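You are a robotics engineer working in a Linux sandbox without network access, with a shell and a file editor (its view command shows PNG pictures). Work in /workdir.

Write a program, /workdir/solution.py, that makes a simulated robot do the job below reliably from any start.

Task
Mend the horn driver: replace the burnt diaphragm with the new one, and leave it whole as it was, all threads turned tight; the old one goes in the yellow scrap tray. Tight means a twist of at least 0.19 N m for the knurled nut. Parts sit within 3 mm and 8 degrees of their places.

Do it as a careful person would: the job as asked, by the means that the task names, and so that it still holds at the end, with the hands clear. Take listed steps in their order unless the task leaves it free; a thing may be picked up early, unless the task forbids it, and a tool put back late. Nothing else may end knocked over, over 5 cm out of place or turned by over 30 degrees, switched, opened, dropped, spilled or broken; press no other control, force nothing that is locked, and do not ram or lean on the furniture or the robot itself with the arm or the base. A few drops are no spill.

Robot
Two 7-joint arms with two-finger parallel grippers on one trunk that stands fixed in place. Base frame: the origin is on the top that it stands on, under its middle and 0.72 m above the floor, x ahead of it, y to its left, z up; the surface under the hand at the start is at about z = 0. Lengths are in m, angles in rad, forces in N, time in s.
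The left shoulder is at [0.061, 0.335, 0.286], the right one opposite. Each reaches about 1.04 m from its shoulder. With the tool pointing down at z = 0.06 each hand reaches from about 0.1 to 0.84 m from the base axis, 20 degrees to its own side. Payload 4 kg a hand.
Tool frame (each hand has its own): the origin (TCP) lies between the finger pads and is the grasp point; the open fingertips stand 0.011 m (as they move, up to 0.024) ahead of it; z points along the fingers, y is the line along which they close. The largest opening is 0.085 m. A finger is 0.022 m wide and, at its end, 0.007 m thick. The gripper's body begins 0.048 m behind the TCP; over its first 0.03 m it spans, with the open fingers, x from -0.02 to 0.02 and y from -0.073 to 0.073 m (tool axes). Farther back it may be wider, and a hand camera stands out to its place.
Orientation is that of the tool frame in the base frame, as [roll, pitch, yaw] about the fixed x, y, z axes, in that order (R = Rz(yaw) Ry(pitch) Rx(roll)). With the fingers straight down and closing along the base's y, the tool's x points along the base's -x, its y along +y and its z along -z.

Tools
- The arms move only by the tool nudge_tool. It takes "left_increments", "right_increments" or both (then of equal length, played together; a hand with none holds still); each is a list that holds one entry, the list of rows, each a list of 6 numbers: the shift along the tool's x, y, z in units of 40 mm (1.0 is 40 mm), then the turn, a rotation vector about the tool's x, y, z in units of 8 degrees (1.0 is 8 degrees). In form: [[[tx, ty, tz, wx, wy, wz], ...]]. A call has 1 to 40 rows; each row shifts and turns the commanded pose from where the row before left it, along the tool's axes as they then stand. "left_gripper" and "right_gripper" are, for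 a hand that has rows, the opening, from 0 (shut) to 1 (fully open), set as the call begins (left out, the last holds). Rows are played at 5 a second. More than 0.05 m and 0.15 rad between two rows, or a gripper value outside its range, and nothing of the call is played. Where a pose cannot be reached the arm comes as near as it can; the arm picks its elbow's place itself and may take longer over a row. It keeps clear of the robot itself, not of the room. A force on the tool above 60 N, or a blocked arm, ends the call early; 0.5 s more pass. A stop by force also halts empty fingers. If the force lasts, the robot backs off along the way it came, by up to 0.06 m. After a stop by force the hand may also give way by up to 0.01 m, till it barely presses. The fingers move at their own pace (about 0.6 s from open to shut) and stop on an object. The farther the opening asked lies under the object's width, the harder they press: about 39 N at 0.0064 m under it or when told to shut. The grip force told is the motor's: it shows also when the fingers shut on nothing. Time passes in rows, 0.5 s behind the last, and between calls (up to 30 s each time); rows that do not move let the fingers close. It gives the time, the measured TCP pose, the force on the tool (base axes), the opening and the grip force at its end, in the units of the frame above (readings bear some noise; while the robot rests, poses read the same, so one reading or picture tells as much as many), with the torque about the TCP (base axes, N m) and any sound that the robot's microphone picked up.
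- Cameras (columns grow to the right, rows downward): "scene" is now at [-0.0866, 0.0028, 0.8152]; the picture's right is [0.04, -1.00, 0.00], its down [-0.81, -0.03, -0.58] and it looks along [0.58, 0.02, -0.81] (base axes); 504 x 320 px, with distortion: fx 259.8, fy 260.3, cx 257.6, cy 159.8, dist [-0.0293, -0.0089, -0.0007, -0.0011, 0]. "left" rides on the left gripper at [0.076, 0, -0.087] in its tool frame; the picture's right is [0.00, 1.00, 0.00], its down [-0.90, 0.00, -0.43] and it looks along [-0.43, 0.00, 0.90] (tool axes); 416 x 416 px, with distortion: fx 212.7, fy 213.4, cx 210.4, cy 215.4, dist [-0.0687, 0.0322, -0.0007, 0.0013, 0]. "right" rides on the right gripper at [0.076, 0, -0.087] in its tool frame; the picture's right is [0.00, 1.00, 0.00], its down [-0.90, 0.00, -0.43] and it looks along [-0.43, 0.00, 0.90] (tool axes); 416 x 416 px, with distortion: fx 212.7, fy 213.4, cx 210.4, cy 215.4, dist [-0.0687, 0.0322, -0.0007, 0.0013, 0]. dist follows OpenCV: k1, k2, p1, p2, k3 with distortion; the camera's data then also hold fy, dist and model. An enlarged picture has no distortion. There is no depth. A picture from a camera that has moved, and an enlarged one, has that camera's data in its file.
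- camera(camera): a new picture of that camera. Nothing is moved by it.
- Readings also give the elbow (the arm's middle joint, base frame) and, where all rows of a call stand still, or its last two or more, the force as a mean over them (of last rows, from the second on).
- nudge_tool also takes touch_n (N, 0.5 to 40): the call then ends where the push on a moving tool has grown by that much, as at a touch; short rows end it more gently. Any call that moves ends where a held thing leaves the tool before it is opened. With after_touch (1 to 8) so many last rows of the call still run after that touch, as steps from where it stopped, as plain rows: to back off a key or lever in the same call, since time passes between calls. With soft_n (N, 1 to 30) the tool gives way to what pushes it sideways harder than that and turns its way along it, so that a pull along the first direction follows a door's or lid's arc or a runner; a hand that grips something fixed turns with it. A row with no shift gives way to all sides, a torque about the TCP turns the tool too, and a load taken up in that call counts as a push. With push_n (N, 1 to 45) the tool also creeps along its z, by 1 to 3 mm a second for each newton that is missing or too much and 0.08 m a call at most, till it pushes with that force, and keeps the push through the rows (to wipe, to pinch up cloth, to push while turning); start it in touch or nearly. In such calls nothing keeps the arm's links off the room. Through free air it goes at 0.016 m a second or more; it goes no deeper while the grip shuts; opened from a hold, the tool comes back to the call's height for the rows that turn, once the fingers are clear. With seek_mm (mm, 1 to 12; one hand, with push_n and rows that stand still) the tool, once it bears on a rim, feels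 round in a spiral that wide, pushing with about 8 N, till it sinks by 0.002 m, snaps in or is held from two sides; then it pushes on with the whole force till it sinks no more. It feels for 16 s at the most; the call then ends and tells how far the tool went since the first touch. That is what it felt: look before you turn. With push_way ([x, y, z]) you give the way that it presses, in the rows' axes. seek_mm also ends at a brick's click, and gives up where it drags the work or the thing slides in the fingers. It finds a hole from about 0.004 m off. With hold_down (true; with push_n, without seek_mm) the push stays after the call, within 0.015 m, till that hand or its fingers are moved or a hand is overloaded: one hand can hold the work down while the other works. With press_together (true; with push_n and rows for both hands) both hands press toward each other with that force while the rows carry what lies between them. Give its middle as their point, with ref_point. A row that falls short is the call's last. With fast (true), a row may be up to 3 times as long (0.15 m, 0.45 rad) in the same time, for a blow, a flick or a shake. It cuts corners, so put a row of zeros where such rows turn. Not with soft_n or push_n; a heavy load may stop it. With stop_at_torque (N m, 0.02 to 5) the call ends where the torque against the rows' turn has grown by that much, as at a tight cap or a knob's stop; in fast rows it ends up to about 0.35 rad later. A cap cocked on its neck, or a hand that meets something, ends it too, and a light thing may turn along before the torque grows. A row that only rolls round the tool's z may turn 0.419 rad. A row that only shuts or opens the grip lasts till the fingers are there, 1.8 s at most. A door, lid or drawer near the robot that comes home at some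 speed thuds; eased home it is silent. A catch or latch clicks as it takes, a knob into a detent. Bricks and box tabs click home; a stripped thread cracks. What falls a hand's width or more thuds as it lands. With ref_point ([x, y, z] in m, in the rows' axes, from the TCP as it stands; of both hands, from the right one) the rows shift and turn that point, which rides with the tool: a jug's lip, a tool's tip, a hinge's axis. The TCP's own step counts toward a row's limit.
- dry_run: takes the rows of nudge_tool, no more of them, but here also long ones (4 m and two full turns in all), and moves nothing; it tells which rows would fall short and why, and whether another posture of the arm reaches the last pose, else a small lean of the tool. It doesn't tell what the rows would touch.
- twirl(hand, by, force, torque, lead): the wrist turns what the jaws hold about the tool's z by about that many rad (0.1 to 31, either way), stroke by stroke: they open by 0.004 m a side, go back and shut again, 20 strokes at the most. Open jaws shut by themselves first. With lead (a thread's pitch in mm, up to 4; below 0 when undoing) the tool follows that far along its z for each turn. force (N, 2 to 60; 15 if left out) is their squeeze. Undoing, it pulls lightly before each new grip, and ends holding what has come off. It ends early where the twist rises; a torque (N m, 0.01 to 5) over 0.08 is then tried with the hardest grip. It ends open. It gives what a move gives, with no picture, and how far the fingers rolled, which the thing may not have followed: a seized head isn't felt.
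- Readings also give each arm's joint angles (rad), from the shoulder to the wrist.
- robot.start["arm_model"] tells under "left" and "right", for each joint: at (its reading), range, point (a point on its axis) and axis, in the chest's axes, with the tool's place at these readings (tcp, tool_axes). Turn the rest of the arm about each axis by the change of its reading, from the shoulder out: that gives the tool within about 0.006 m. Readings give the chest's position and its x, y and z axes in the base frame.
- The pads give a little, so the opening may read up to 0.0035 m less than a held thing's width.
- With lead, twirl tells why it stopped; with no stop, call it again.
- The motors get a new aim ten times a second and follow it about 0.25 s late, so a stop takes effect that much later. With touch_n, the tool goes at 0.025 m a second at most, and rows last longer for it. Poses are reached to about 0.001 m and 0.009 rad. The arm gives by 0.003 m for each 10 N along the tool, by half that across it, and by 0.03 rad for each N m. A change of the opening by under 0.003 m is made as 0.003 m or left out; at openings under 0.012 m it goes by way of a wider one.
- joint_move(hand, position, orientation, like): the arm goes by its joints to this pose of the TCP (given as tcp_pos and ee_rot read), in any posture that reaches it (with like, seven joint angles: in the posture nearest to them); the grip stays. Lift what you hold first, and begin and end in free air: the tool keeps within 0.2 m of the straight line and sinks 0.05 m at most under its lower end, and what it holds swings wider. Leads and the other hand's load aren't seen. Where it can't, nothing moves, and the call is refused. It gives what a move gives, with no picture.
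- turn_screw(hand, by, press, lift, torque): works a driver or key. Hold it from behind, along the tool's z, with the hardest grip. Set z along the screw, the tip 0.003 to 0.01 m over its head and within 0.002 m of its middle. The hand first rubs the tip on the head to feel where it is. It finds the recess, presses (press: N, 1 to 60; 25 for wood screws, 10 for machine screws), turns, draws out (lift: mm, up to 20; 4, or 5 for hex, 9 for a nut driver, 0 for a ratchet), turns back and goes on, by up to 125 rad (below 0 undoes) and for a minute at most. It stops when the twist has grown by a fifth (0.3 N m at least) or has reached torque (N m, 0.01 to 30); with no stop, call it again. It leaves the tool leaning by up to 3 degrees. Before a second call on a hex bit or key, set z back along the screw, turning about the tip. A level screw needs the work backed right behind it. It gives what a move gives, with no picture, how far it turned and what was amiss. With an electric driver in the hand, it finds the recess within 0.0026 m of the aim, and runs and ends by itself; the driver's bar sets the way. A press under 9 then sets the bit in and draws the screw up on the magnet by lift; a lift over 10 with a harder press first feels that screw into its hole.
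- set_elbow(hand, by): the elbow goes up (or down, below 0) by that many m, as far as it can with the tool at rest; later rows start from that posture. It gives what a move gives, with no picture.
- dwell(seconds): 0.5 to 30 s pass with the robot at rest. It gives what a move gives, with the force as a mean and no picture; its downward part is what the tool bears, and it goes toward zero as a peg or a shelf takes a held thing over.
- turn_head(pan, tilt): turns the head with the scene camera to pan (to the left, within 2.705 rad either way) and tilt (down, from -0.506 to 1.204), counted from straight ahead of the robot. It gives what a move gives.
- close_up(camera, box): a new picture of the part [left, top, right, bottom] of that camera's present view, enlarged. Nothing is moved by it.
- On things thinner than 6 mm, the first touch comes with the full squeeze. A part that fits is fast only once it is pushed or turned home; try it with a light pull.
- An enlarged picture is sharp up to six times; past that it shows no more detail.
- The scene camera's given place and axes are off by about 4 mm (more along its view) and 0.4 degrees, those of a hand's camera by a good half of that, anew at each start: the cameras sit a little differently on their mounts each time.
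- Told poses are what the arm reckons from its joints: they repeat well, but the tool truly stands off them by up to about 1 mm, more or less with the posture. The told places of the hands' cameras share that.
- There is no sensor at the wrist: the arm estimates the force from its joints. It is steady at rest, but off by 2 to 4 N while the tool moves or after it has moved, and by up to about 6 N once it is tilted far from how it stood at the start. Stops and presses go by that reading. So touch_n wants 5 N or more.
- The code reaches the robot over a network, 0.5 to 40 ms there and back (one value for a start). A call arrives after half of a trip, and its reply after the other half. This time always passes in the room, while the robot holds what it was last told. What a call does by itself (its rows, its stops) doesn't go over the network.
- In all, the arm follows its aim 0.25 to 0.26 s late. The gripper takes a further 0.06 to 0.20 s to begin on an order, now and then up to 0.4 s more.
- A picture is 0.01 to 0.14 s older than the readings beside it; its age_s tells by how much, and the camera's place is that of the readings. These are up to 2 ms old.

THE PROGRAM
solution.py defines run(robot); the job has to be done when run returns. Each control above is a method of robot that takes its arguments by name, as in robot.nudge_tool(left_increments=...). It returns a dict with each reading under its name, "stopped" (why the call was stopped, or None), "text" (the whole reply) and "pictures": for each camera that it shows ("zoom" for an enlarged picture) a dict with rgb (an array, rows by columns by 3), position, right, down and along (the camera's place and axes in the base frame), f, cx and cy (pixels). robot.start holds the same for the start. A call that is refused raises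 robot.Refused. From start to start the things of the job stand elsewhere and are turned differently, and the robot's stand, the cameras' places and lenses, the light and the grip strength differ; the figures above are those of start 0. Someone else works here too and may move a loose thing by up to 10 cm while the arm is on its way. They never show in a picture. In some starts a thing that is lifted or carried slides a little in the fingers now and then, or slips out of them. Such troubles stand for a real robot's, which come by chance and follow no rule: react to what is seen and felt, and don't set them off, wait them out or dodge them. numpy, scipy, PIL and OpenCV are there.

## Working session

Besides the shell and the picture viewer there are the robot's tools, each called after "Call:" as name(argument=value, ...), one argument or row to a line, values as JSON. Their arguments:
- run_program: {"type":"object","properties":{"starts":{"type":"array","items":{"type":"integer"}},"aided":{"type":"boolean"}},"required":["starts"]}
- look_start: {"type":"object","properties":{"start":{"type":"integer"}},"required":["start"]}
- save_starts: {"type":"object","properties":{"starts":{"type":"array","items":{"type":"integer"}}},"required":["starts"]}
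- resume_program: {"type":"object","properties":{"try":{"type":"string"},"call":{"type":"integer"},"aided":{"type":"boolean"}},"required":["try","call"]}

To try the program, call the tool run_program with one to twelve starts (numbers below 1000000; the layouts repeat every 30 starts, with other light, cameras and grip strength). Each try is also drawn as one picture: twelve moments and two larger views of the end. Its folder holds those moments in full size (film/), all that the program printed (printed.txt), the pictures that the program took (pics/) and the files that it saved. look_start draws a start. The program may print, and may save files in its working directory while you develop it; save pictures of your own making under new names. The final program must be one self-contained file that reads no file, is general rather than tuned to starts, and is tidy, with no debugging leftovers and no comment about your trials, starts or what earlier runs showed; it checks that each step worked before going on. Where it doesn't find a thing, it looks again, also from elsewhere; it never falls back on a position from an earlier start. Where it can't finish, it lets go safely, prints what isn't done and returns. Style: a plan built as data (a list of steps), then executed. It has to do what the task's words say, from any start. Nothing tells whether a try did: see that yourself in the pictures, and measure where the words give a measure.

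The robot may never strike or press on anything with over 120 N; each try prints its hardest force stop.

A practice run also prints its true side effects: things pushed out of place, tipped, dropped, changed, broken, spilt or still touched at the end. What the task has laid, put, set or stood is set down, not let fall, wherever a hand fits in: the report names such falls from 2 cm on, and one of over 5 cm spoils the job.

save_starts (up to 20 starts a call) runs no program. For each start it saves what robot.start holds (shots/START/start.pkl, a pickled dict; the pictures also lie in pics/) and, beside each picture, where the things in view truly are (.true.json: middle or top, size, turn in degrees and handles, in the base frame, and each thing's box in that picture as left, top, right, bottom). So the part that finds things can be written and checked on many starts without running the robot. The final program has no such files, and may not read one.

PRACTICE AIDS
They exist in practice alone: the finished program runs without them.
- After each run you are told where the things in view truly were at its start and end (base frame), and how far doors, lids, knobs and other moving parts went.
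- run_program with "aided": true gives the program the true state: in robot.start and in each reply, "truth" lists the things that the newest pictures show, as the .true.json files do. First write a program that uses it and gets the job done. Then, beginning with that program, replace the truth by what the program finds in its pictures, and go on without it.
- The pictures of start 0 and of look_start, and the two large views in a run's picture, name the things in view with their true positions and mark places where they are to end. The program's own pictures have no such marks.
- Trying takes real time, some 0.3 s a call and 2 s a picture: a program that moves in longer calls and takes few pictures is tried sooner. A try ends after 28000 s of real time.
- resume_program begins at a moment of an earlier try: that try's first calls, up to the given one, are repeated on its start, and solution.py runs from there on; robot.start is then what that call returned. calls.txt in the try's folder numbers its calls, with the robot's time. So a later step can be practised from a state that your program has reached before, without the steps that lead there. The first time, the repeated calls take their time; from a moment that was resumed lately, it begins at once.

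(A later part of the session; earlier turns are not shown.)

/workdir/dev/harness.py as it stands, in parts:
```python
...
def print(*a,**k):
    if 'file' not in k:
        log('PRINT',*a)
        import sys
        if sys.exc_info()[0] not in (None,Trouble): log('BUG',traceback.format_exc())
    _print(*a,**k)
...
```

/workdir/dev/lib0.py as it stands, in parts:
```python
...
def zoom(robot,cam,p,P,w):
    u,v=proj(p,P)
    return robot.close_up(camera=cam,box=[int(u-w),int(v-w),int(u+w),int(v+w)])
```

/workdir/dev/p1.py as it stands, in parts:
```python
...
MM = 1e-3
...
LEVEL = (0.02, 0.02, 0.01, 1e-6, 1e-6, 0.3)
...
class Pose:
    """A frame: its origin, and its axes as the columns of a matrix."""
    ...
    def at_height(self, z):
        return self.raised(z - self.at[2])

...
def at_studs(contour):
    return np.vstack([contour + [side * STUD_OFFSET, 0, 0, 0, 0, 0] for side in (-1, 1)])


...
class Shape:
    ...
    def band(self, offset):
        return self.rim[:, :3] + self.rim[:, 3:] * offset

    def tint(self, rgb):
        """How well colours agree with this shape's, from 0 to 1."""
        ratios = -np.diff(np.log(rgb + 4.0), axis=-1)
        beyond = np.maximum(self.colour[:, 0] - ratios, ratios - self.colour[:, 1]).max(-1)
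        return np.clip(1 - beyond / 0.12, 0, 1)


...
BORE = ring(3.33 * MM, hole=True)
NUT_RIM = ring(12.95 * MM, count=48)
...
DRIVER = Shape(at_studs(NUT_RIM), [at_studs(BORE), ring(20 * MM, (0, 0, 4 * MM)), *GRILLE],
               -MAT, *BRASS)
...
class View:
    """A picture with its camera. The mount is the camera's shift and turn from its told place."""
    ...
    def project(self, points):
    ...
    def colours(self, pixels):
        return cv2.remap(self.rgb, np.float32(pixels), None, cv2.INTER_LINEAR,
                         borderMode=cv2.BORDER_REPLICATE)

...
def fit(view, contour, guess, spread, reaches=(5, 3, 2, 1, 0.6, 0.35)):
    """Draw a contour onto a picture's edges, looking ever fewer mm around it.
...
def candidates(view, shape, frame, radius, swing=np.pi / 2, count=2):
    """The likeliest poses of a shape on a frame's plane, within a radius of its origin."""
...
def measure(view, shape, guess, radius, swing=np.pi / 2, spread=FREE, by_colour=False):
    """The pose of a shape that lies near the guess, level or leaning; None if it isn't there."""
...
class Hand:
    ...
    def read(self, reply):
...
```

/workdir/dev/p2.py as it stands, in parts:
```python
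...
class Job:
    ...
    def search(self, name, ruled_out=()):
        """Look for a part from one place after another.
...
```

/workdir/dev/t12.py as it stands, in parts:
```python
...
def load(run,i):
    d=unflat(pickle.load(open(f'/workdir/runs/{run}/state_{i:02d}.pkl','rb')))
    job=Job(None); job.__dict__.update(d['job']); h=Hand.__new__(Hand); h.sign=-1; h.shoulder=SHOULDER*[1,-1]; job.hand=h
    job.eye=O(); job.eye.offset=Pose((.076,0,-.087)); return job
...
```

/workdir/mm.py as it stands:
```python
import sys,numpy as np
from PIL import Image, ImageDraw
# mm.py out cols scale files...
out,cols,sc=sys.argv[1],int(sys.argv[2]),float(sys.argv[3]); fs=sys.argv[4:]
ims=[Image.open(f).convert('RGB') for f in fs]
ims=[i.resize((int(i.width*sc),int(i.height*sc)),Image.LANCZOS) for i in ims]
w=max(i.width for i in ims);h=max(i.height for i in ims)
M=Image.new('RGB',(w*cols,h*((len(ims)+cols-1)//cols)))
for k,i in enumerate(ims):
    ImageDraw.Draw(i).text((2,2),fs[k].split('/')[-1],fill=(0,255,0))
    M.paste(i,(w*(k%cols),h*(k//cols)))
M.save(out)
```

```bash
cd /workdir; sed -n 341,680p dev/p2.py
```

```text
            room = self.room(name, grid[:, None] + points @ axes.T)
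            margin = -outside(self.mat, self.driver, grid[:, None] + body @ axes.T).max(1)
            reach = grid[:, None] + wrists @ axes.T
            strain = np.maximum(self.hand.strain(reach), outside(self.mat, self.driver, reach)).max(1)
            merit = (np.minimum(np.minimum(room, 0.5 * margin + 0.1 * shape.radius + 6 * MM), 16 * MM)
                     - 0.15 * strain + 0.01 * np.linalg.norm(grid - self.driver.at, axis=1))
            merit[room < 2 * MM] = -np.inf
            options.append((merit.max(), Pose(grid[merit.argmax()], axes).raised(shape.thickness)))
        merit, spot = max(options, key=lambda option: option[0])
        if merit < 0:
            raise Trouble(f"there is no room on the mat for the {name}")
        return spot

    def set_upright(self, name):
        """Set the held nut down where there is room, and topple it till it stands on its collar."""
        tools = [leaning_on_nut(-TIP_LEAN), leaning_on_nut(TIP_LEAN)]
        spot = self.free_spot(name, tools)
        self.set_down(spot)
        for _ in range(2):
            floor = self.floor_under(self.locate(name))
            if self.shapes[name] is UPTURNED_NUT:
                floor = Pose(floor.at, spot.axes)
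            heading = floor.axes[:, 0] @ spot.axes[:, 0]
            if self.is_upright(name) or floor.apart(spot) > 12 * MM or abs(heading) < 0.9:
                return
            floor = floor @ Pose((4.5 * MM, 0, 0)).spun(np.pi * (heading < 0))
            self.topple(name, *[floor @ tool for tool in (tools if heading > 0 else tools[::-1])])

    def topple(self, name, before, after):
        """Grip a nut with the hand leaning one way, and let it go with the hand leaning the other."""
        self.travel(before.raised(32 * MM), gap=NUT.width + 2 * RELEASE)
        if self.hand.feel(before) > 3 * MM:
            raise Trouble(f"the fingers met something on the way to the {name}")
        self.hand.grip(NUT.width - SQUEEZE)
        if not self.hand.move(before.raised(14 * MM), after.raised(14 * MM), pace=10 * MM, rest=1):
            raise Trouble(f"the {name} didn't come along")
        self.hand.feel(after, pace=3 * MM)
        self.hand.grip(NUT.width + RELEASE)
        self.hand.move(after.raised(32 * MM), pace=15 * MM)

    def push_clear(self, name, pose):
        """Slide a hemmed-in plate by its middle to where the fingers fit beside it."""
        gap, rim = CAGES[name], pose(self.shapes[name].band(0) - UP * 6 * MM)
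        fingers = self.grasp_for(name, pose)(self.hand_outline(name))
        tools = [pose.levelled().spun(angle) @ pointing_down(fingertips(gap)) for angle in np.arange(8) * np.pi / 4]

        def merit(push):
            tool, shift = push
            on_the_way = np.vstack([rim, tool(gripper_outline(gap - 2 * RELEASE))])
            room = self.room(name, on_the_way + np.linspace(0, shift, 5)[:, None]).min() + 8 * MM
            return (min(room, self.room(name, fingers + shift), 6 * MM)
                    + 0.01 * self.driver.apart(Pose(pose.at + shift))
                    - 0.02 * np.linalg.norm(shift) - 0.3 * MM * abs(self.hand.wrist_at(tool)))

        tool, shift = max(((tool, tool.axes[:, 1] * side * distance * MM) for tool, side, distance
                           in product(tools, (-1, 1), (12, 20, 40, 60))), key=merit)
        self.travel(tool.raised(25 * MM), gap=gap)
        self.hand.feel(tool.raised(-6 * MM), force=5.0, pace=2 * MM)
        start = self.hand.aim.raised(1.5 * MM)
        end = Pose(start.at + shift, start.axes)
        self.hand.move(start, end, end.raised(25 * MM), pace=4 * MM, touch_n=12.0)
        self.places[name] = Pose(pose.at + shift, pose.axes)

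    def slip_onto_studs(self, name):
        """Bring the held part's holes over the studs and slide it down. Gives its height over its seat."""
        shape, seat = self.shapes[name], self.seat(name)
        entry = seat.at_height(self.level(STUD_TIP) + shape.thickness)
        self.travel(self.carrying(entry.raised(8 * MM)), rest=2)
        for x, y in ((0, 0), (0, 0), (1, 0), (-1, 0), (0, 1), (0, -1)):
            if not self.measure_hold():
                raise Trouble(f"the {name} can't be made out in the fingers")
            shift = Pose((x * MM, y * MM, 0))
            self.hand.settle_at(self.carrying((entry @ shift).raised(2 * MM)))
            self.check_grip()
            height = self.hand.feel(self.carrying((seat @ shift).raised(-MM)), force=6.0, pace=2 * MM) - MM
            self.check_grip()
            if seat.at[2] + height < entry.at[2] - 4 * MM:
                return height
            self.hand.move(self.hand.aim.raised(7 * MM), rest=2)
        raise Trouble(f"the {name} does not go onto the studs")

    # ------------------------------------------------------------ turning nuts

    def on_nut(self, name, height, spin):
        """The tool's pose for gripping a nut that stands so high over its seat."""
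        return (self.seat(name) @ pointing_down(fingertips(NUT.width) - NUT_GRIP + height)).spun(spin)

    def reach_for_nut(self, name, height):
        self.travel(self.on_nut(name, height + 25 * MM, 0.0), gap=NUT.width + RELEASE)
        if self.hand.feel(self.on_nut(name, height, 0.0)) > 2 * MM:
            raise Trouble(f"the fingers met something on the way to the {name}")

    def swing_back(self, name, height, way):
        if not self.hand.move(self.on_nut(name, height, -way * HALF_STROKE), gap=NUT.width + RELEASE,
                              rate=0.42, trust=0.2):
            raise Trouble(f"the open hand was stopped at the {name}")

    def stroke(self, name, height, way, press=0.0):
        """Swing back with open fingers, grip, and turn a nut: way 1 undoes it, -1 does it up."""
        self.swing_back(name, height, way)
        height += way * STROKE_RISE
        if not self.hand.move(self.on_nut(name, height - press, way * HALF_STROKE), gap=NUT.width - SQUEEZE,
                              rate=0.42, trust=0.0):
            raise Trouble(f"the hand was stopped while turning the {name}")
        return height

    def nut_binds(self, name):
        """Do a seated nut up by one slow stroke. Tells whether it resisted with the full twist."""
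        self.swing_back(name, 0.0, -1)
        self.hand.grip(NUT.width - SQUEEZE)
        self.hand.move(self.on_nut(name, 0.0, -HALF_STROKE), rate=0.1, trust=0.0, stop_at_torque=FULL_TWIST)
        return "torque" in self.hand.stopped

    def leave_nut(self, name):
        self.hand.move(self.on_nut(name, 0.0, 0.0), self.on_nut(name, 25 * MM, 0.0), gap=NUT.width + RELEASE,
                       pace=15 * MM, rate=0.3)

    def nut_lifts(self):
        """Pull lightly at the gripped nut. If it doesn't come along, go back down."""
        before = self.hand.pose.at[2]
        self.hand.move(self.hand.aim.raised(4 * MM), trust=0.0)
        if self.hand.pose.at[2] - before > 2.3 * MM:
            return True
        self.hand.move(self.hand.aim.raised(-4 * MM), trust=0.0)
        return False

    def unscrew(self, name, height):
        """Undo a nut and lift it off its stud."""
        self.reach_for_nut(name, height)
        for _ in range(70):
            height = self.stroke(name, min(height, THREAD_LENGTH), 1)
            if height > THREAD_LENGTH and self.nut_lifts():
                self.close_on(name, self.seat(name).raised(height + 4 * MM))
                self.hand.move(self.hand.aim.raised(12 * MM), pace=4 * MM, rest=1)
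                return
        raise Trouble(f"the {name} doesn't come off")

    def take_off(self, name):
        """Get a part into the fingers, from the studs or from wherever it has fallen."""
        pose = self.look_at_stack(name) if self.is_on_driver(name) else None
        if pose is None:
            self.pick_up(name)
        elif SHAPES[name] is NUT:
            self.unscrew(name, max(0.0, self.height_of(name, pose) - MM))
        elif self.is_seated(name, pose):
            self.take(name, pose.levelled().at_height(self.seat(name).at[2]))
        else:
            self.take(name, pose)

    def recover(self):
        """After a trouble, get the hand empty and clear of the work."""
        hand = self.hand
        if self.held and not self.has_grip():
            lost = (hand.pose @ self.hold).levelled()
            if lost.apart(self.driver) < MAGNET_RADIUS:
                self.places[self.held] = lost.at_height(self.seat(self.held).at[2])
            else:
                self.places[self.held] = lost.at_height(self.level(MAT) + self.shapes[self.held].thickness)
            self.held = None
        if self.held and self.is_on_studs(self.held, hand.pose @ self.hold):
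            self.let_go()
        elif self.held:
            self.set_down(self.free_spot(self.held))
        elif hand:
            hand.move(hand.aim.raised(30 * MM), gap=hand.gap + RELEASE, pace=15 * MM)

    # ------------------------------------------------------------ steps

    def survey(self):
        """Find the driver, choose the hand, and find the mat, the tray and the new diaphragm."""
        self.driver = self.find_driver()
        if not self.hand:
            hands = [Hand(self.robot, side) for side in ("right", "left")]
            self.hand, idle = sorted(hands, key=lambda hand: hand.strain(self.driver.at))
            aside = Pose((0.32, idle.sign * 0.48, 0.42), idle.aim.axes)
            idle.move(idle.aim.at_height(0.42), aside.spun(idle.bearing(aside) - idle.bearing(idle.aim)))
            self.eye = Eye(self.robot, self.hand.side, self.hand)
        if abs(self.hand.wrist_at(self.driver)) > np.pi / 2:
            self.driver = self.driver.spun(np.pi)
        view = self.overview(*OUTLOOKS[0])
        pose = measure(self.eye.close_up(self.driver, 0.09), DRIVER, self.driver, 30 * MM, 0.35, LEVEL)
        if not pose:
            raise Trouble("the hand's camera doesn't find the driver")
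        self.driver = pose.at_height(self.driver.at[2])
        self.mat = measure_mat(view, self.driver.raised(MAT))
        self.places = {name: self.seat(name) for name in SEATS if name != "new diaphragm"}
        self.search("scrap tray")
        self.search("new diaphragm")

    def calibrate(self):
        """Work out the camera's mount and the driver's pose from views of the nuts and a touch."""
        bores, sightings = at_studs(BORE), []
        for spin, height, along in ((1.4, 0.16, -0.04), (-1.4, 0.05, -0.03), (0.0, 0.1, -0.06), (0.0, INSPECT, 0.0)):
            spin *= -np.sign(self.hand.wrist_at(self.driver))
            self.travel(self.driver.spun(spin) @ pointing_down(height, along), gap=FULL_GAP, rest=2)
            view = self.eye.close_up(self.driver, 64 * MM)
            pose = measure(view, DRIVER, self.driver, 14 * MM, 0.1, LEVEL)
            if not pose:
                raise Trouble("the nuts can't be made out from close by")
            pose = fit(view, bores, pose, FREE, (1, 0.6, 0.35))[0]
            sightings.append(Edges(view, pose, bores, 0.35 * MM))

        tips = fingertips(0.0)
        over_nut = self.driver @ pointing_down(tips, STUD_OFFSET + 3 * MM)
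        self.travel(over_nut.raised(20 * MM))
        self.hand.grip(0.0)
        if self.hand.feel(over_nut.raised(-8 * MM), pace=1.5 * MM) < 2 * MM:
            raise Trouble("the nut's top wasn't felt")
        top = self.hand.pose.at[2] - tips
        self.hand.move(over_nut.raised(20 * MM))
        guess = self.driver.at_height(top)

        def driver(x):
            return guess.nudged(np.r_[x[6:8], 0, 0, 0, x[8]])

        def misses(x):
            for edges in sightings:
                edges.view.remount(x[:6])
            return np.concatenate([edges.misses(driver(x)) / edges.scale / MM for edges in sightings])

        x = np.zeros(9)
        for width in (20.0, 0.5):
            x = solve(misses, x, [3 * MM] * 3 + [0.006] * 3 + [0.02, 0.02, 0.2], width)
        if np.median(np.abs(misses(x))) > 0.3 or np.abs(x[:3]).max() > 10 * MM:
            raise Trouble("the views of the nuts don't agree")
        self.eye.mount, self.driver = x[:6], driver(x)

    def lay_aside(self, name):
        """Take a part off the studs and lay it on the mat."""
        if self.is_on_driver(name) or not self.lies_flat(name):
            spot = self.free_spot(name)
            self.take_off(name)
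            self.set_down(spot)
            if not self.lies_flat(name):
                raise Trouble(f"the {name} doesn't lie flat")

    def scrap(self, name):
        """Take a plate off the studs and lay it in the tray."""
        if self.is_on_driver(name) or not self.lies_in_tray(name):
            tray = self.search("scrap tray")
            self.take_off(name)
            self.set_down(tray.raised(self.shapes[name].thickness - TRAY_DEPTH))
            if not self.lies_in_tray(name):
                raise Trouble(f"the {name} doesn't lie in the tray")

    def put_on(self, name):
        """Put a plate onto the studs."""
        if not (self.is_on_driver(name) and self.is_seated(name, self.look_at_stack(name))):
            self.take_squarely(name)
            self.slip_onto_studs(name)
            self.let_go()
            self.check_seat(name)
        self.places[name] = self.seat(name)

    def screw_on(self, name):
        """Set a nut on its stud and run it down to the cover. One that sticks is started afresh."""
        pose = self.look_at_stack(name) if self.is_on_driver(name) else None
        if not self.is_seated(name, pose):
            if pose:
                self.take_off(name)
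            else:
                self.take_squarely(name)
            height = self.slip_onto_studs(name)
            self.places[name], self.held = self.seat(name), None
            for count in range(int(height / STROKE_RISE) + 1):
                height = self.stroke(name, height, -1, press=1.2 * MM * (count < 3))
            self.leave_nut(name)
            self.check_seat(name)
        self.places[name] = self.seat(name)

    def tighten(self, name):
        """Turn a nut till it takes the full twist three times running, then as far as the fingers can."""
        if not self.is_seated(name, self.look_at_stack(name)):
            self.screw_on(name)
        self.reach_for_nut(name, 0.0)
        outcomes = []
        while outcomes[-3:] != [True] * 3:
            if len(outcomes) > 24:
                raise Trouble(f"the {name} doesn't get tight")
            outcomes.append(self.nut_binds(name))
        self.stroke(name, 0.0, -1)
        self.leave_nut(name)
        self.check_seat(name)

    def withdraw(self):
        """Put down what is held and raise the open hand clear of the work."""
        if self.held:
            self.recover()
        if self.hand:
            self.travel(self.hand.aim.at_height(self.level(OVERVIEW)), gap=FULL_GAP)


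PLAN = [
    ("survey",),
    ("calibrate",),
    ("lay_aside", "near nut"),
    ("lay_aside", "far nut"),
    ("lay_aside", "cover"),
    ("lay_aside", "spacer"),
    ("scrap", "burnt diaphragm"),
    ("put_on", "new diaphragm"),
    ("put_on", "spacer"),
    ("put_on", "cover"),
    ("screw_on", "far nut"),
    ("screw_on", "near nut"),
    ("tighten", "far nut"),
    ("tighten", "near nut"),
    ("withdraw",),
]


def carry_out(job, step, parts):
    """Do one step of the plan, again after a trouble. Tells whether it worked."""
    for attempt in range(ATTEMPTS):
        try:
            if attempt:
                job.recover()
            getattr(job, step)(*parts)
            return True
        except Exception as trouble:
            print(f"{' '.join((step, *parts))}: {trouble}")
    return False


def run(robot):
    job = Job(robot)
    for index, (step, *parts) in enumerate(PLAN):
        if not carry_out(job, step, parts):
            carry_out(job, "withdraw", ())
            print("Not done: " + "; ".join(" ".join(entry) for entry in PLAN[index:]))
            return
    print("The driver is mended and the burnt diaphragm is in the scrap tray.")
```

```bash
cd /workdir; P=runs/025_start8417/pics; python3 mm.py /tmp/a.png 4 0.9 $P/003_scene.png $P/018_right.png $P/019_zoom.png $P/024_right.png $P/025_zoom.png $P/028_zoom.png $P/030_zoom.png $P/033_zoom.png $P/035_zoom.png $P/039_zoom.png $P/041_zoom.png $P/046_zoom.png; sed -n 1,50p runs/025_start8417/calls.txt | cut -c1-160
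```

```text
1 1.1 s turn_head
2 2.1 s dwell
3 2.2 s camera
4 2.2 s close_up
5 2.9 s close_up
6 3.0 s close_up
7 3.2 s close_up
8 3.3 s close_up
9 3.5 s close_up
10 3.6 s close_up
11 3.7 s close_up
12 4.4 s close_up
13 7.7 s nudge_tool
14 7.8 s camera
15 9.8 s set_elbow
16 12.5 s nudge_tool
17 12.5 s camera
18 12.6 s close_up
19 13.8 s nudge_tool
20 13.9 s camera
21 15.2 s nudge_tool
22 15.2 s camera
23 18.1 s close_up
24 19.9 s nudge_tool
25 19.9 s close_up
26 23.8 s nudge_tool
27 23.8 s close_up
28 26.2 s nudge_tool
29 26.3 s close_up
30 28.3 s nudge_tool
31 28.3 s close_up
32 29.5 s nudge_tool
33 31.9 s nudge_tool
34 31.9 s close_up
35 35.6 s nudge_tool
36 35.6 s close_up
37 38.0 s nudge_tool
38 38.1 s close_up
39 40.1 s nudge_tool
40 40.1 s close_up
41 41.3 s nudge_tool
42 43.7 s nudge_tool
43 43.8 s close_up
44 47.4 s nudge_tool
45 47.5 s close_up
46 49.9 s nudge_tool
47 49.9 s close_up
48 51.9 s nudge_tool
49 51.9 s close_up
50 53.1 s nudge_tool
```

View /tmp/a.png

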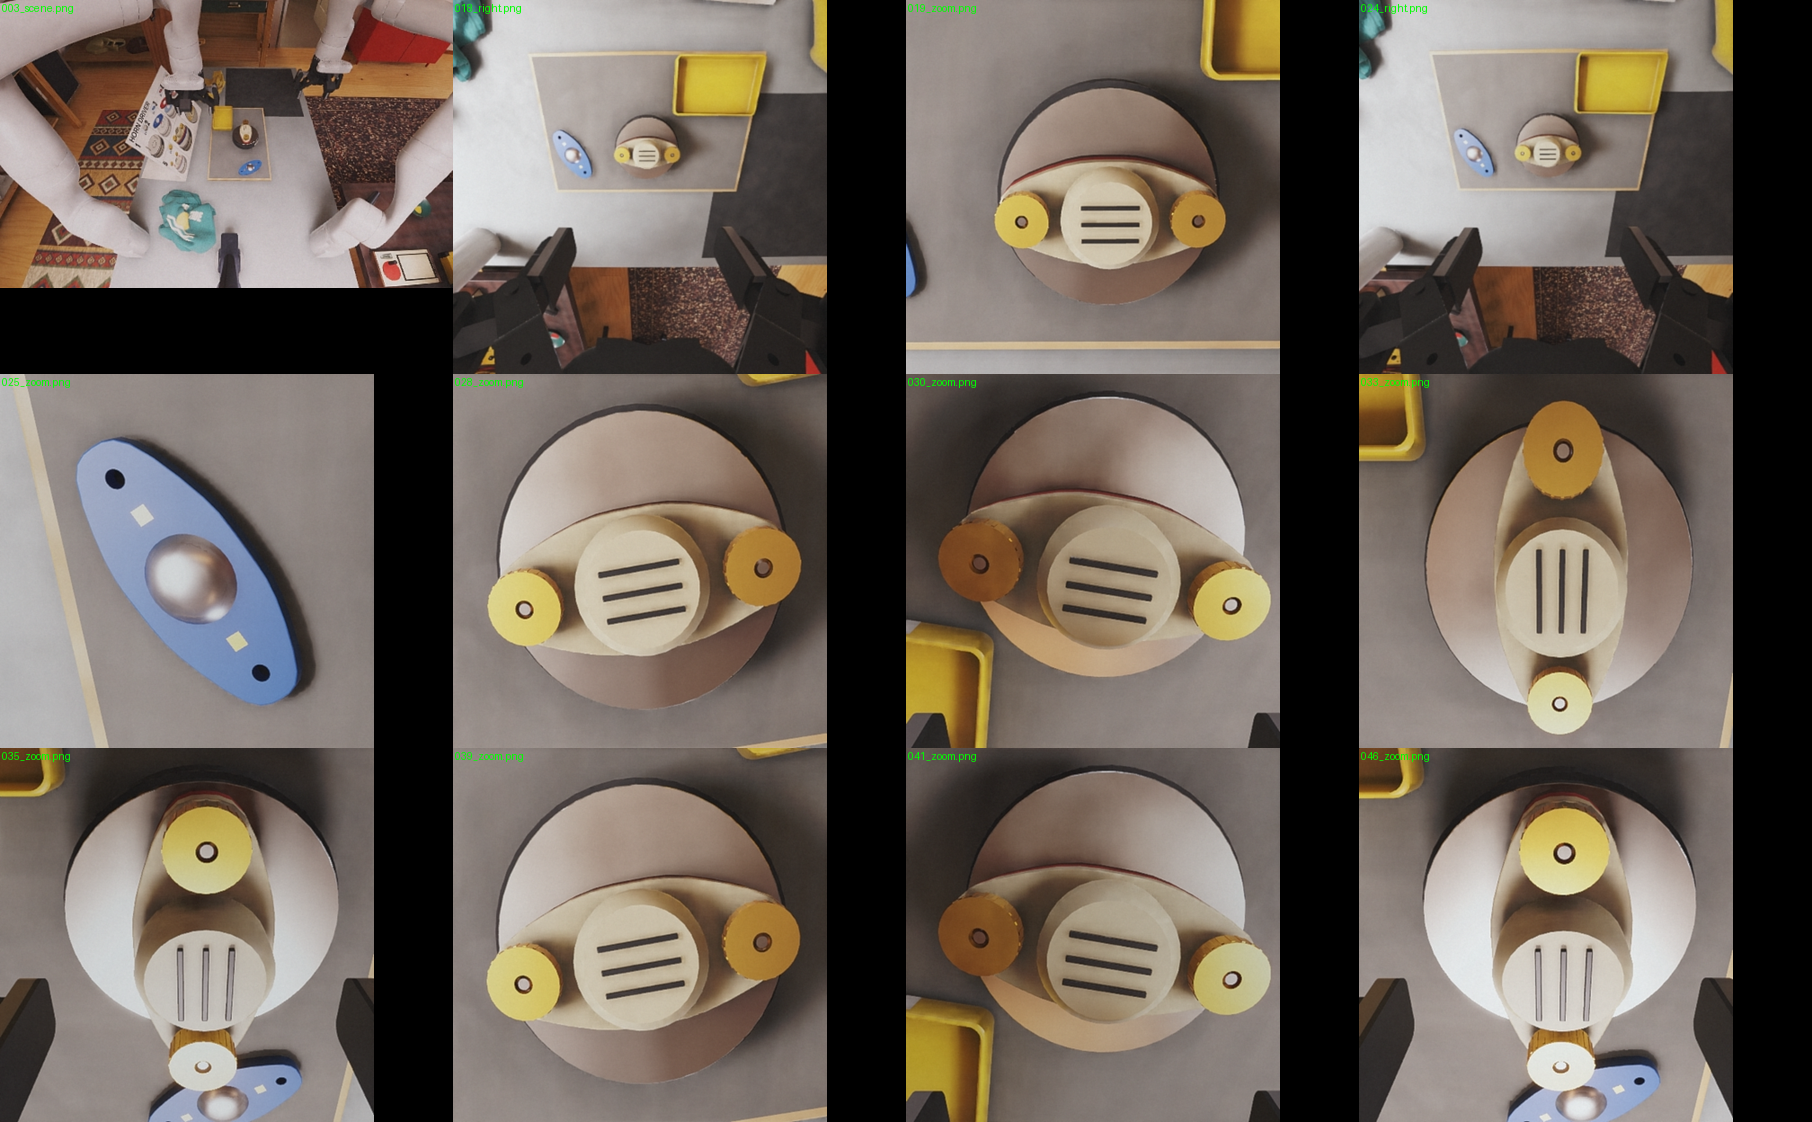

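```bash
cd /workdir/dev; cat > t13.py <<'EOF'
import json,sys,numpy as np
from PIL import Image
from p1 import *
P='/workdir/runs/025_start8417/pics/'
def V(n,m=np.zeros(6)):
    d=json.load(open(P+n+'.json')); d['rgb']=np.array(Image.open(P+n+'.png').convert('RGB')); return View(d,m)
v=V('019_zoom')
g=Pose((0.515,-0.07,0.09))
c=candidates(v,DRIVER,g,0.08,count=3)
d=measure(v,DRIVER,c[0],0.03,0.35,LEVEL).at_height(0.09)
print(d.at,d.yaw)
for n in ['028_zoom','030_zoom','033_zoom','035_zoom','046_zoom']:
    v=V(n)
    for s in candidates(v,DRIVER,d,0.014,0.1)+[d]:
        p,sh=fit(v,DRIVER.contour,s,LEVEL)
        face=v.colours(v.project(p(DRIVER.band(-4*MM)))[None])
        nuts=at_studs(np.vstack([NUT_RIM,BORE]))
        p2,sh2=fit(v,nuts,s,LEVEL)
        print(n,np.round((p.at-d.at)/MM,1),round(sh,2),round(DRIVER.tint(face).mean(),2),'|',np.round((p2.at-d.at)/MM,1),round(sh2,2))
EOF
python3 t13.py; cat harness.py; cat build.py
```

```text
[ 0.5178671  -0.06661916  0.09      ] -0.0011520687095325252
028_zoom [ 0.2 -0.5  6.7] 0.91 0.98 | [ 0.2 -0.4  6.6] 0.92
028_zoom [ 0.2 -0.5  6.7] 0.91 0.98 | [ 0.2 -0.4  6.6] 0.92
030_zoom [-3.5 -6.6  6.6] 0.76 0.9 | [-3.5 -6.7  6.6] 0.94
030_zoom [-0.3  0.9 -8.3] 0.17 0.76 | [-0.4  1.2 -7.1] 0.19
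033_zoom [ 1.  -5.3  6.5] 0.9 0.5 | [ 1.1 -5.2  6.4] 0.89
033_zoom [-1.7 -0.2 -1.2] 0.21 0.23 | [ 1.1 -5.2  6.4] 0.89
035_zoom [ 0.8 -5.3  6.4] 0.71 0.34 | [ 0.8 -5.3  6.3] 0.96
035_zoom [-0.4 -0.3  1.5] 0.21 0.4 | [-1.3 -1.7 -2.4] 0.19
046_zoom [ 0.9 -5.1  6. ] 0.7 0.34 | [ 0.9 -5.1  6. ] 0.94
046_zoom [-0.2 -0.1  1.6] 0.2 0.39 | [ 0.9 -5.1  6. ] 0.94

# ======================================================= development harness (not part of the final program)
import pickle, base64, time, traceback, copy
np.set_printoptions(precision=2,suppress=True,linewidth=220)
Pose.__repr__=lambda s:'(%.1f %.1f %.1f y%.1f t%.1f,%.1f)'%(*(s.at*1000),np.degrees(s.yaw),*np.degrees(s.axes[:2,2]))
LOG=open('log.txt','w')
class Spy:
    n=0; clock=0; last=None
    def __init__(s,robot): s.r=robot; s.start=robot.start; s.Refused=robot.Refused
    def __getattr__(s,k):
        f=getattr(s.r,k)
        def g(**a):
            Spy.n+=1
            r=f(**a); Spy.clock=r.get('clock',Spy.clock); Spy.last=r
            if k=='set_elbow': log('  set_elbow',r['right_elbow'],r['right_tcp_pos'],r['right_joint angles'])
            if 'clock' in r:
                ex=[l for l in r['text'].split('\n') if not l.startswith(('left','right','chest','head','clock','hardest','stops so'))]
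                if ex: log('  !',[e[:110] for e in ex])
            return r
        return g
def log(*a): print('#%d %.0fs'%(Spy.n,Spy.clock),*a,file=LOG,flush=True)
_print=print
def print(*a,**k):
    if 'file' not in k:
        log('PRINT',*a)
        import sys
        if sys.exc_info()[0] not in (None,Trouble): log('BUG',traceback.format_exc())
    _print(*a,**k)
NAMES={id(v):k for k,v in list(globals().items()) if isinstance(v,Shape)}
TRUE={'NUT':'knurled nut','UPTURNED_NUT':'','COVER':'driver cover','SPACER':'fibre spacer','BURNT':'burnt diaphragm','NEW':'diaphragm','TRAY':'scrap tray','DRIVER':'driver magnet'}
_fit=fit; SH=[]
def fit(*a,**k):
    r=_fit(*a,**k); SH.append(round(float(r[1]),2))
    return r
_ms=measure_studs
def measure_studs(view,guess):
    SH.clear(); r=_ms(view,guess); log('  studs',r,SH[0],SH[-1]); return r
_mr=measure_rolled_nut
def measure_rolled_nut(*a):
    r=_mr(*a); log('  rolled',r); return r
_measure=measure
def measure(view,shape,guess,*a,**k):
    SH.clear(); t=time.process_time(); r=_measure(view,shape,guess,*a,**k)
    tr=[(t_['centre'][:2],t_['foot_top_z'],t_['yaw'],t_['tilt']) for t_ in (Spy.last or {}).get('truth',[]) if t_['name']==TRUE.get(NAMES[id(shape)])]
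    log('  measure',NAMES[id(shape)],guess,'->',r,SH[:10],tr or '','cpu%.1f'%(time.process_time()-t)); return r
_play=Hand.play
def play(s,rows,gap=None,**k):
    r=_play(s,rows,gap,**k); log('    play',len(rows),gap and round(gap*1000,1),k or '',r,s.pose,'gap%.1f'%(s.gap*1000),np.array(Spy.last[s.side+'_ft_force']),np.array(Spy.last[s.side+'_wrist_torque']),'F%s'%Spy.last[s.side+'_finger_force'],str(s.stopped)[:70],'q7 %.2f'%s.wrist,np.array(Spy.last[s.side+'_elbow'])); return r
Hand.play=play
def traced(cls,name,after=lambda s:''):
    f=getattr(cls,name)
    def g(s,*a,**k):
        r=f(s,*a,**k); log('  '+name,*[x for x in a if isinstance(x,(str,Pose))],'->',r,after(s)); return r
    setattr(cls,name,g)
traced(Hand,'feel'); traced(Hand,'settle_at',lambda s:s.pose); traced(Job,'measure_hold',lambda s:s.hold)
traced(Job,'calibrate',lambda s:(s.eye.mount*1000,s.driver))
traced(Job,'free_spot'); traced(Job,'push_clear'); traced(Job,'set_upright'); traced(Job,'nut_binds'); traced(Job,'slip_onto_studs')
def flat(o):
    if isinstance(o,Pose): return ('P',o.at,o.axes)
    if isinstance(o,dict): return {k:flat(v) for k,v in o.items()}
    if isinstance(o,(list,tuple)): return [flat(v) for v in o]
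    return o
def unflat(o):
    if isinstance(o,tuple) and o[0]=='P': return Pose(*o[1:])
    if isinstance(o,list): return [unflat(v) for v in o]
    if isinstance(o,dict): return {k:unflat(v) for k,v in o.items()}
    return o
def save_state(job,i):
    if not job.eye: return
    d={k:v for k,v in job.__dict__.items() if k not in ('robot','hand','eye','shapes')}
    pickle.dump(flat(dict(job=d,side=job.hand.side,aim=job.hand.aim,mount=job.eye.mount,n=Spy.n,step=i)),open('state_%02d.pkl'%i,'wb'))
    log('STATE',i,'call',Spy.n)
def restore(job,robot):
    import zlib
    d=unflat(pickle.loads(zlib.decompress(base64.b64decode(STATE)))); Spy.n=d['n']
    job.__dict__.update(d['job']); job.hand=Hand(robot,d['side']); job.hand.aim=d['aim']
    job.eye=Eye(robot,d['side'],job.hand); job.eye.mount=d['mount']
    return d['step']
def run(robot):
    robot=Spy(robot); job=Job(robot); first=restore(job,robot) if STATE else 0
    t0=time.time()
    try:
        for i,(step,*args) in list(enumerate(PLAN))[first:LAST]:
            log('STEP',step,args,'real %.0f'%(time.time()-t0))
            if 'carry_out' in globals():
                if not carry_out(job,step,args): print('FAILED',step,args); return
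            else: getattr(job,step)(*args)
            save_state(job,i+1)
        if 'extra' in globals(): extra(job,robot)
        print('finished; real %.0f'%(time.time()-t0))
    except Exception:
        print(traceback.format_exc()[-700:]); log(traceback.format_exc())
import sys,base64,zlib,argparse
a=argparse.ArgumentParser();a.add_argument('--state');a.add_argument('--last',type=int,default=99);a.add_argument('--extra');a.add_argument('--final',action='store_true');a=a.parse_args()
D='/workdir/dev/'
s=open(D+'p1.py').read()+open(D+'p2.py').read()
if not a.final:
    s+=open(D+'harness.py').read()
    s+='STATE=%r\nLAST=%d\n'%(base64.b64encode(zlib.compress(open(a.state,'rb').read())) if a.state else None,a.last)
    if a.extra: s+=open(D+a.extra).read()
compile(s,'s','exec')
open('/workdir/solution.py','w').write(s)
```

```bash
cd /workdir; cat > sh.py <<'EOF'
import re,sys,glob,collections,numpy as np
S=collections.defaultdict(list)
for pat in sys.argv[1:]:
  for f in sorted(glob.glob(f'/workdir/runs/{pat}_*/log.txt')):
    L=open(f).read().split('\n')
    for i,l in enumerate(L):
        m=re.search(r'^#(\d+).*  measure (\w+) .*-> (None|\(.*?\)) \[([^\]]*)\]',l)
        if m and m[2]!='UPTURNED_NUT':
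            sh=[float(x) for x in m[4].split(',')]
            ctx='hold' if 'measure_hold' in L[i+1] else 'stack' if '  studs' in L[i-1] else 'loose'
            S[m[2],ctx].append((max(sh),m[3]!='None',f.split('/')[-2][:3]+':'+f.split('start')[1].split('/')[0]+'#'+m[1]))
        m=re.search(r'^#(\d+).*  studs (None|\(.*?\)) (\S+) (\S+)',l)
        if m: S['studs',''].append((max(float(m[3]),float(m[4])),m[2]!='None',f.split('/')[-2][:3]+':'+f.split('start')[1].split('/')[0]+'#'+m[1]))
for k,v in sorted(S.items()):
    ok=sorted(x for x in v if x[1]); bad=sorted((x for x in v if not x[1]),reverse=True)
    print(k,len(ok),'med %.2f'%np.median([x[0] for x in ok]),'low',[(x[0],x[2]) for x in ok[:3]],'none',len(bad),[(x[0],x[2]) for x in bad[:3]])
EOF
python3 sh.py 01[5-9] 020 023; ls runs | cut -c1-3 | uniq -c | tr '\n' ' '; cat runs/025_start3069/printed.txt; sed -n 100,175p runs/025_start3069/calls.txt | tr '\n' ';' | cut -c1-1500
```

```text
      1 003       1 004       1 005       1 006       1 007       2 008      12 009       6 010       6 011       1 012       1 013       1 014       1 015       1 016      12 017       6 018       4 019       3 020       6 021       6 022       6 023       6 024      12 025 put_on spacer: the fingers met something on the way to the spacer
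The driver is mended and the burnt diaphragm is in the scrap tray.
100 158.7 s nudge_tool;101 160.5 s nudge_tool;102 162.2 s nudge_tool;103 163.9 s nudge_tool;104 164.7 s nudge_tool;105 166.2 s nudge_tool;106 168.6 s nudge_tool;107 170.4 s nudge_tool;108 171.9 s nudge_tool;109 172.6 s nudge_tool;110 173.9 s nudge_tool;111 174.0 s close_up;112 176.4 s nudge_tool;113 176.4 s close_up;114 179.6 s nudge_tool;115 180.3 s nudge_tool;116 181.3 s nudge_tool;117 182.2 s nudge_tool;118 184.6 s nudge_tool;119 184.6 s close_up;120 190.6 s nudge_tool;121 190.7 s close_up;122 192.8 s nudge_tool;123 194.8 s nudge_tool;124 196.1 s nudge_tool;125 197.9 s nudge_tool;126 200.0 s nudge_tool;127 201.9 s nudge_tool;128 203.6 s nudge_tool;129 205.8 s nudge_tool;130 207.5 s nudge_tool;131 209.4 s nudge_tool;132 211.5 s nudge_tool;133 213.3 s nudge_tool;134 215.4 s nudge_tool;135 217.3 s nudge_tool;136 219.8 s nudge_tool;137 221.9 s nudge_tool;138 223.7 s nudge_tool;139 225.4 s nudge_tool;140 227.1 s nudge_tool;141 229.0 s nudge_tool;142 230.9 s nudge_tool;143 232.8 s nudge_tool;144 234.6 s nudge_tool;145 236.4 s nudge_tool;146 238.2 s nudge_tool;147 239.9 s nudge_tool;148 241.6 s nudge_tool;149 243.4 s nudge_tool;150 245.1 s nudge_tool;151 246.8 s nudge_tool;152 248.6 s nudge_tool;153 250.3 s nudge_tool;154 252.1 s nudge_tool;155 254.0 s nudge_tool;156 255.7 s nudge_tool;157 257.5 s nudge_tool;158 259.2 s nudge_tool;159 261.0 s nudge_tool;160 262.7 s nudge_tool;161 264.7 s nudge_tool;162 266.6 s nudge_tool;163 268.5 s nudge_tool;164 270.4 s nudge_tool;165 272.1 s nTraceback (most recent call last):
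  File "/workdir/sh.py", line 9, in <module>
    sh=[float(x) for x in m[4].split(',')]
        ~~~~~^^^
ValueError: could not convert string to float: ''
```

```bash
cd /workdir; sed -i "s/sh=\[float(x) for x in m\[4\].split(',')\]/sh=[float(x) for x in m[4].split(',') if x] or [0]/" sh.py; python3 sh.py 01[5-9] 020 023; python3 - <<'EOF'
import glob,json
for f in sorted(glob.glob('/workdir/runs/025_start3069/pics/*zoom.json')):
    d=json.load(open(f)); n=int(f.split('/')[-1][:3])
    if 215<n<330: print(n,[round(x,3) for x in d['position']],round(d['f']),end=' | ')
EOF
```

```text
('BURNT', 'hold') 12 med 0.81 low [(0.81, '023:13#235'), (0.81, '023:24#239'), (0.81, '023:24#241')] none 0 []
('BURNT', 'loose') 42 med 0.86 low [(0.8, '017:16#233'), (0.8, '017:24#226'), (0.8, '017:24#228')] none 0 []
('BURNT', 'stack') 18 med 0.81 low [(0.62, '017:25#213'), (0.62, '023:25#224'), (0.69, '017:24#221')] none 0 []
('COVER', 'hold') 24 med 0.75 low [(0.69, '023:24#206'), (0.7, '023:24#310'), (0.7, '023:25#289')] none 0 []
('COVER', 'loose') 84 med 0.79 low [(0.69, '017:13#196'), (0.69, '017:24#196'), (0.69, '017:3#287')] none 0 []
('COVER', 'stack') 35 med 0.80 low [(0.74, '017:24#287'), (0.74, '023:29#302'), (0.76, '023:29#196')] none 5 [(0.48, '016:4#500'), (0.48, '016:4#494'), (0.47, '016:4#503')]
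('DRIVER', 'loose') 162 med 0.91 low [(0.64, '017:16#26'), (0.65, '019:9#19'), (0.7, '017:6#26')] none 85 [(0.49, '017:16#7'), (0.45, '017:14#7'), (0.45, '017:14#6')]
('NEW', 'hold') 12 med 0.81 low [(0.73, '023:13#252'), (0.79, '023:24#259'), (0.79, '023:29#253')] none 0 []
('NEW', 'loose') 110 med 0.94 low [(0.76, '020:22#121'), (0.76, '020:22#153'), (0.77, '017:16#251')] none 0 []
('NEW', 'stack') 17 med 0.85 low [(0.8, '017:24#254'), (0.81, '023:25#263'), (0.82, '023:13#259')] none 0 []
('NUT', 'hold') 49 med 0.90 low [(0.62, '023:13#400'), (0.72, '023:29#398'), (0.78, '023:24#324')] none 0 []
('NUT', 'loose') 226 med 0.91 low [(0.6, '017:0#303'), (0.65, '020:10#241'), (0.65, '020:22#178')] none 12 [(0.59, '017:6#385'), (0.55, '020:22#174'), (0.51, '017:6#108')]
('NUT', 'stack') 143 med 0.99 low [(0.86, '023:29#474'), (0.88, '017:13#456'), (0.88, '020:29#25')] none 0 []
('SPACER', 'hold') 24 med 0.88 low [(0.81, '023:13#266'), (0.82, '023:25#270'), (0.83, '023:24#276')] none 0 []
('SPACER', 'loose') 82 med 0.91 low [(0.8, '017:13#260'), (0.83, '017:13#215'), (0.84, '017:13#262')] none 0 []
('SPACER', 'stack') 35 med 0.87 low [(0.81, '023:13#279'), (0.83, '017:24#205'), (0.83, '023:4#299')] none 0 []
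('studs', '') 244 med 0.97 low [(0.66, '017:7#494'), (0.66, '017:7#510'), (0.69, '023:4#316')] none 0 []
232 [0.622, -0.027, 0.212] 1270 | 234 [0.423, -0.084, 0.155] 1254 | 241 [0.405, -0.101, 0.197] 1184 | 243 [0.593, -0.07, 0.205] 495 | 248 [0.593, -0.072, 0.206] 406 | 250 [0.495, 0.006, 0.15] 408 | 257 [0.469, 0.007, 0.19] 482 | 259 [0.592, -0.071, 0.205] 492 | 264 [0.592, -0.073, 0.207] 408 | 267 [0.715, -0.123, 0.15] 408 | 273 [0.69, -0.123, 0.19] 485 | 277 [0.593, -0.071, 0.204] 492 | 283 [0.593, -0.071, 0.206] 406 | 285 [0.565, 0.038, 0.153] 406 | 291 [0.591, 0.037, 0.194] 485 | 296 [0.371, -0.038, 0.183] 485 | 301 [0.397, -0.033, 0.205] 408 | 303 [0.593, -0.074, 0.208] 410 | 311 [0.594, -0.07, 0.205] 493 | 313 [0.689, -0.123, 0.19] 482 | 318 [0.69, -0.123, 0.19] 482 | 321 [0.516, 0.005, 0.417] 1110 | 323 [0.604, -0.064, 0.192] 485 | 329 [0.58, -0.063, 0.205] 406 | 
```

```bash
cd /workdir; P=runs/025_start3069/pics; python3 mm.py /tmp/a.png 5 0.8 $P/273_zoom.png $P/313_zoom.png $P/318_zoom.png $P/320_right.png $P/323_zoom.png
```

```text
(no output)
```

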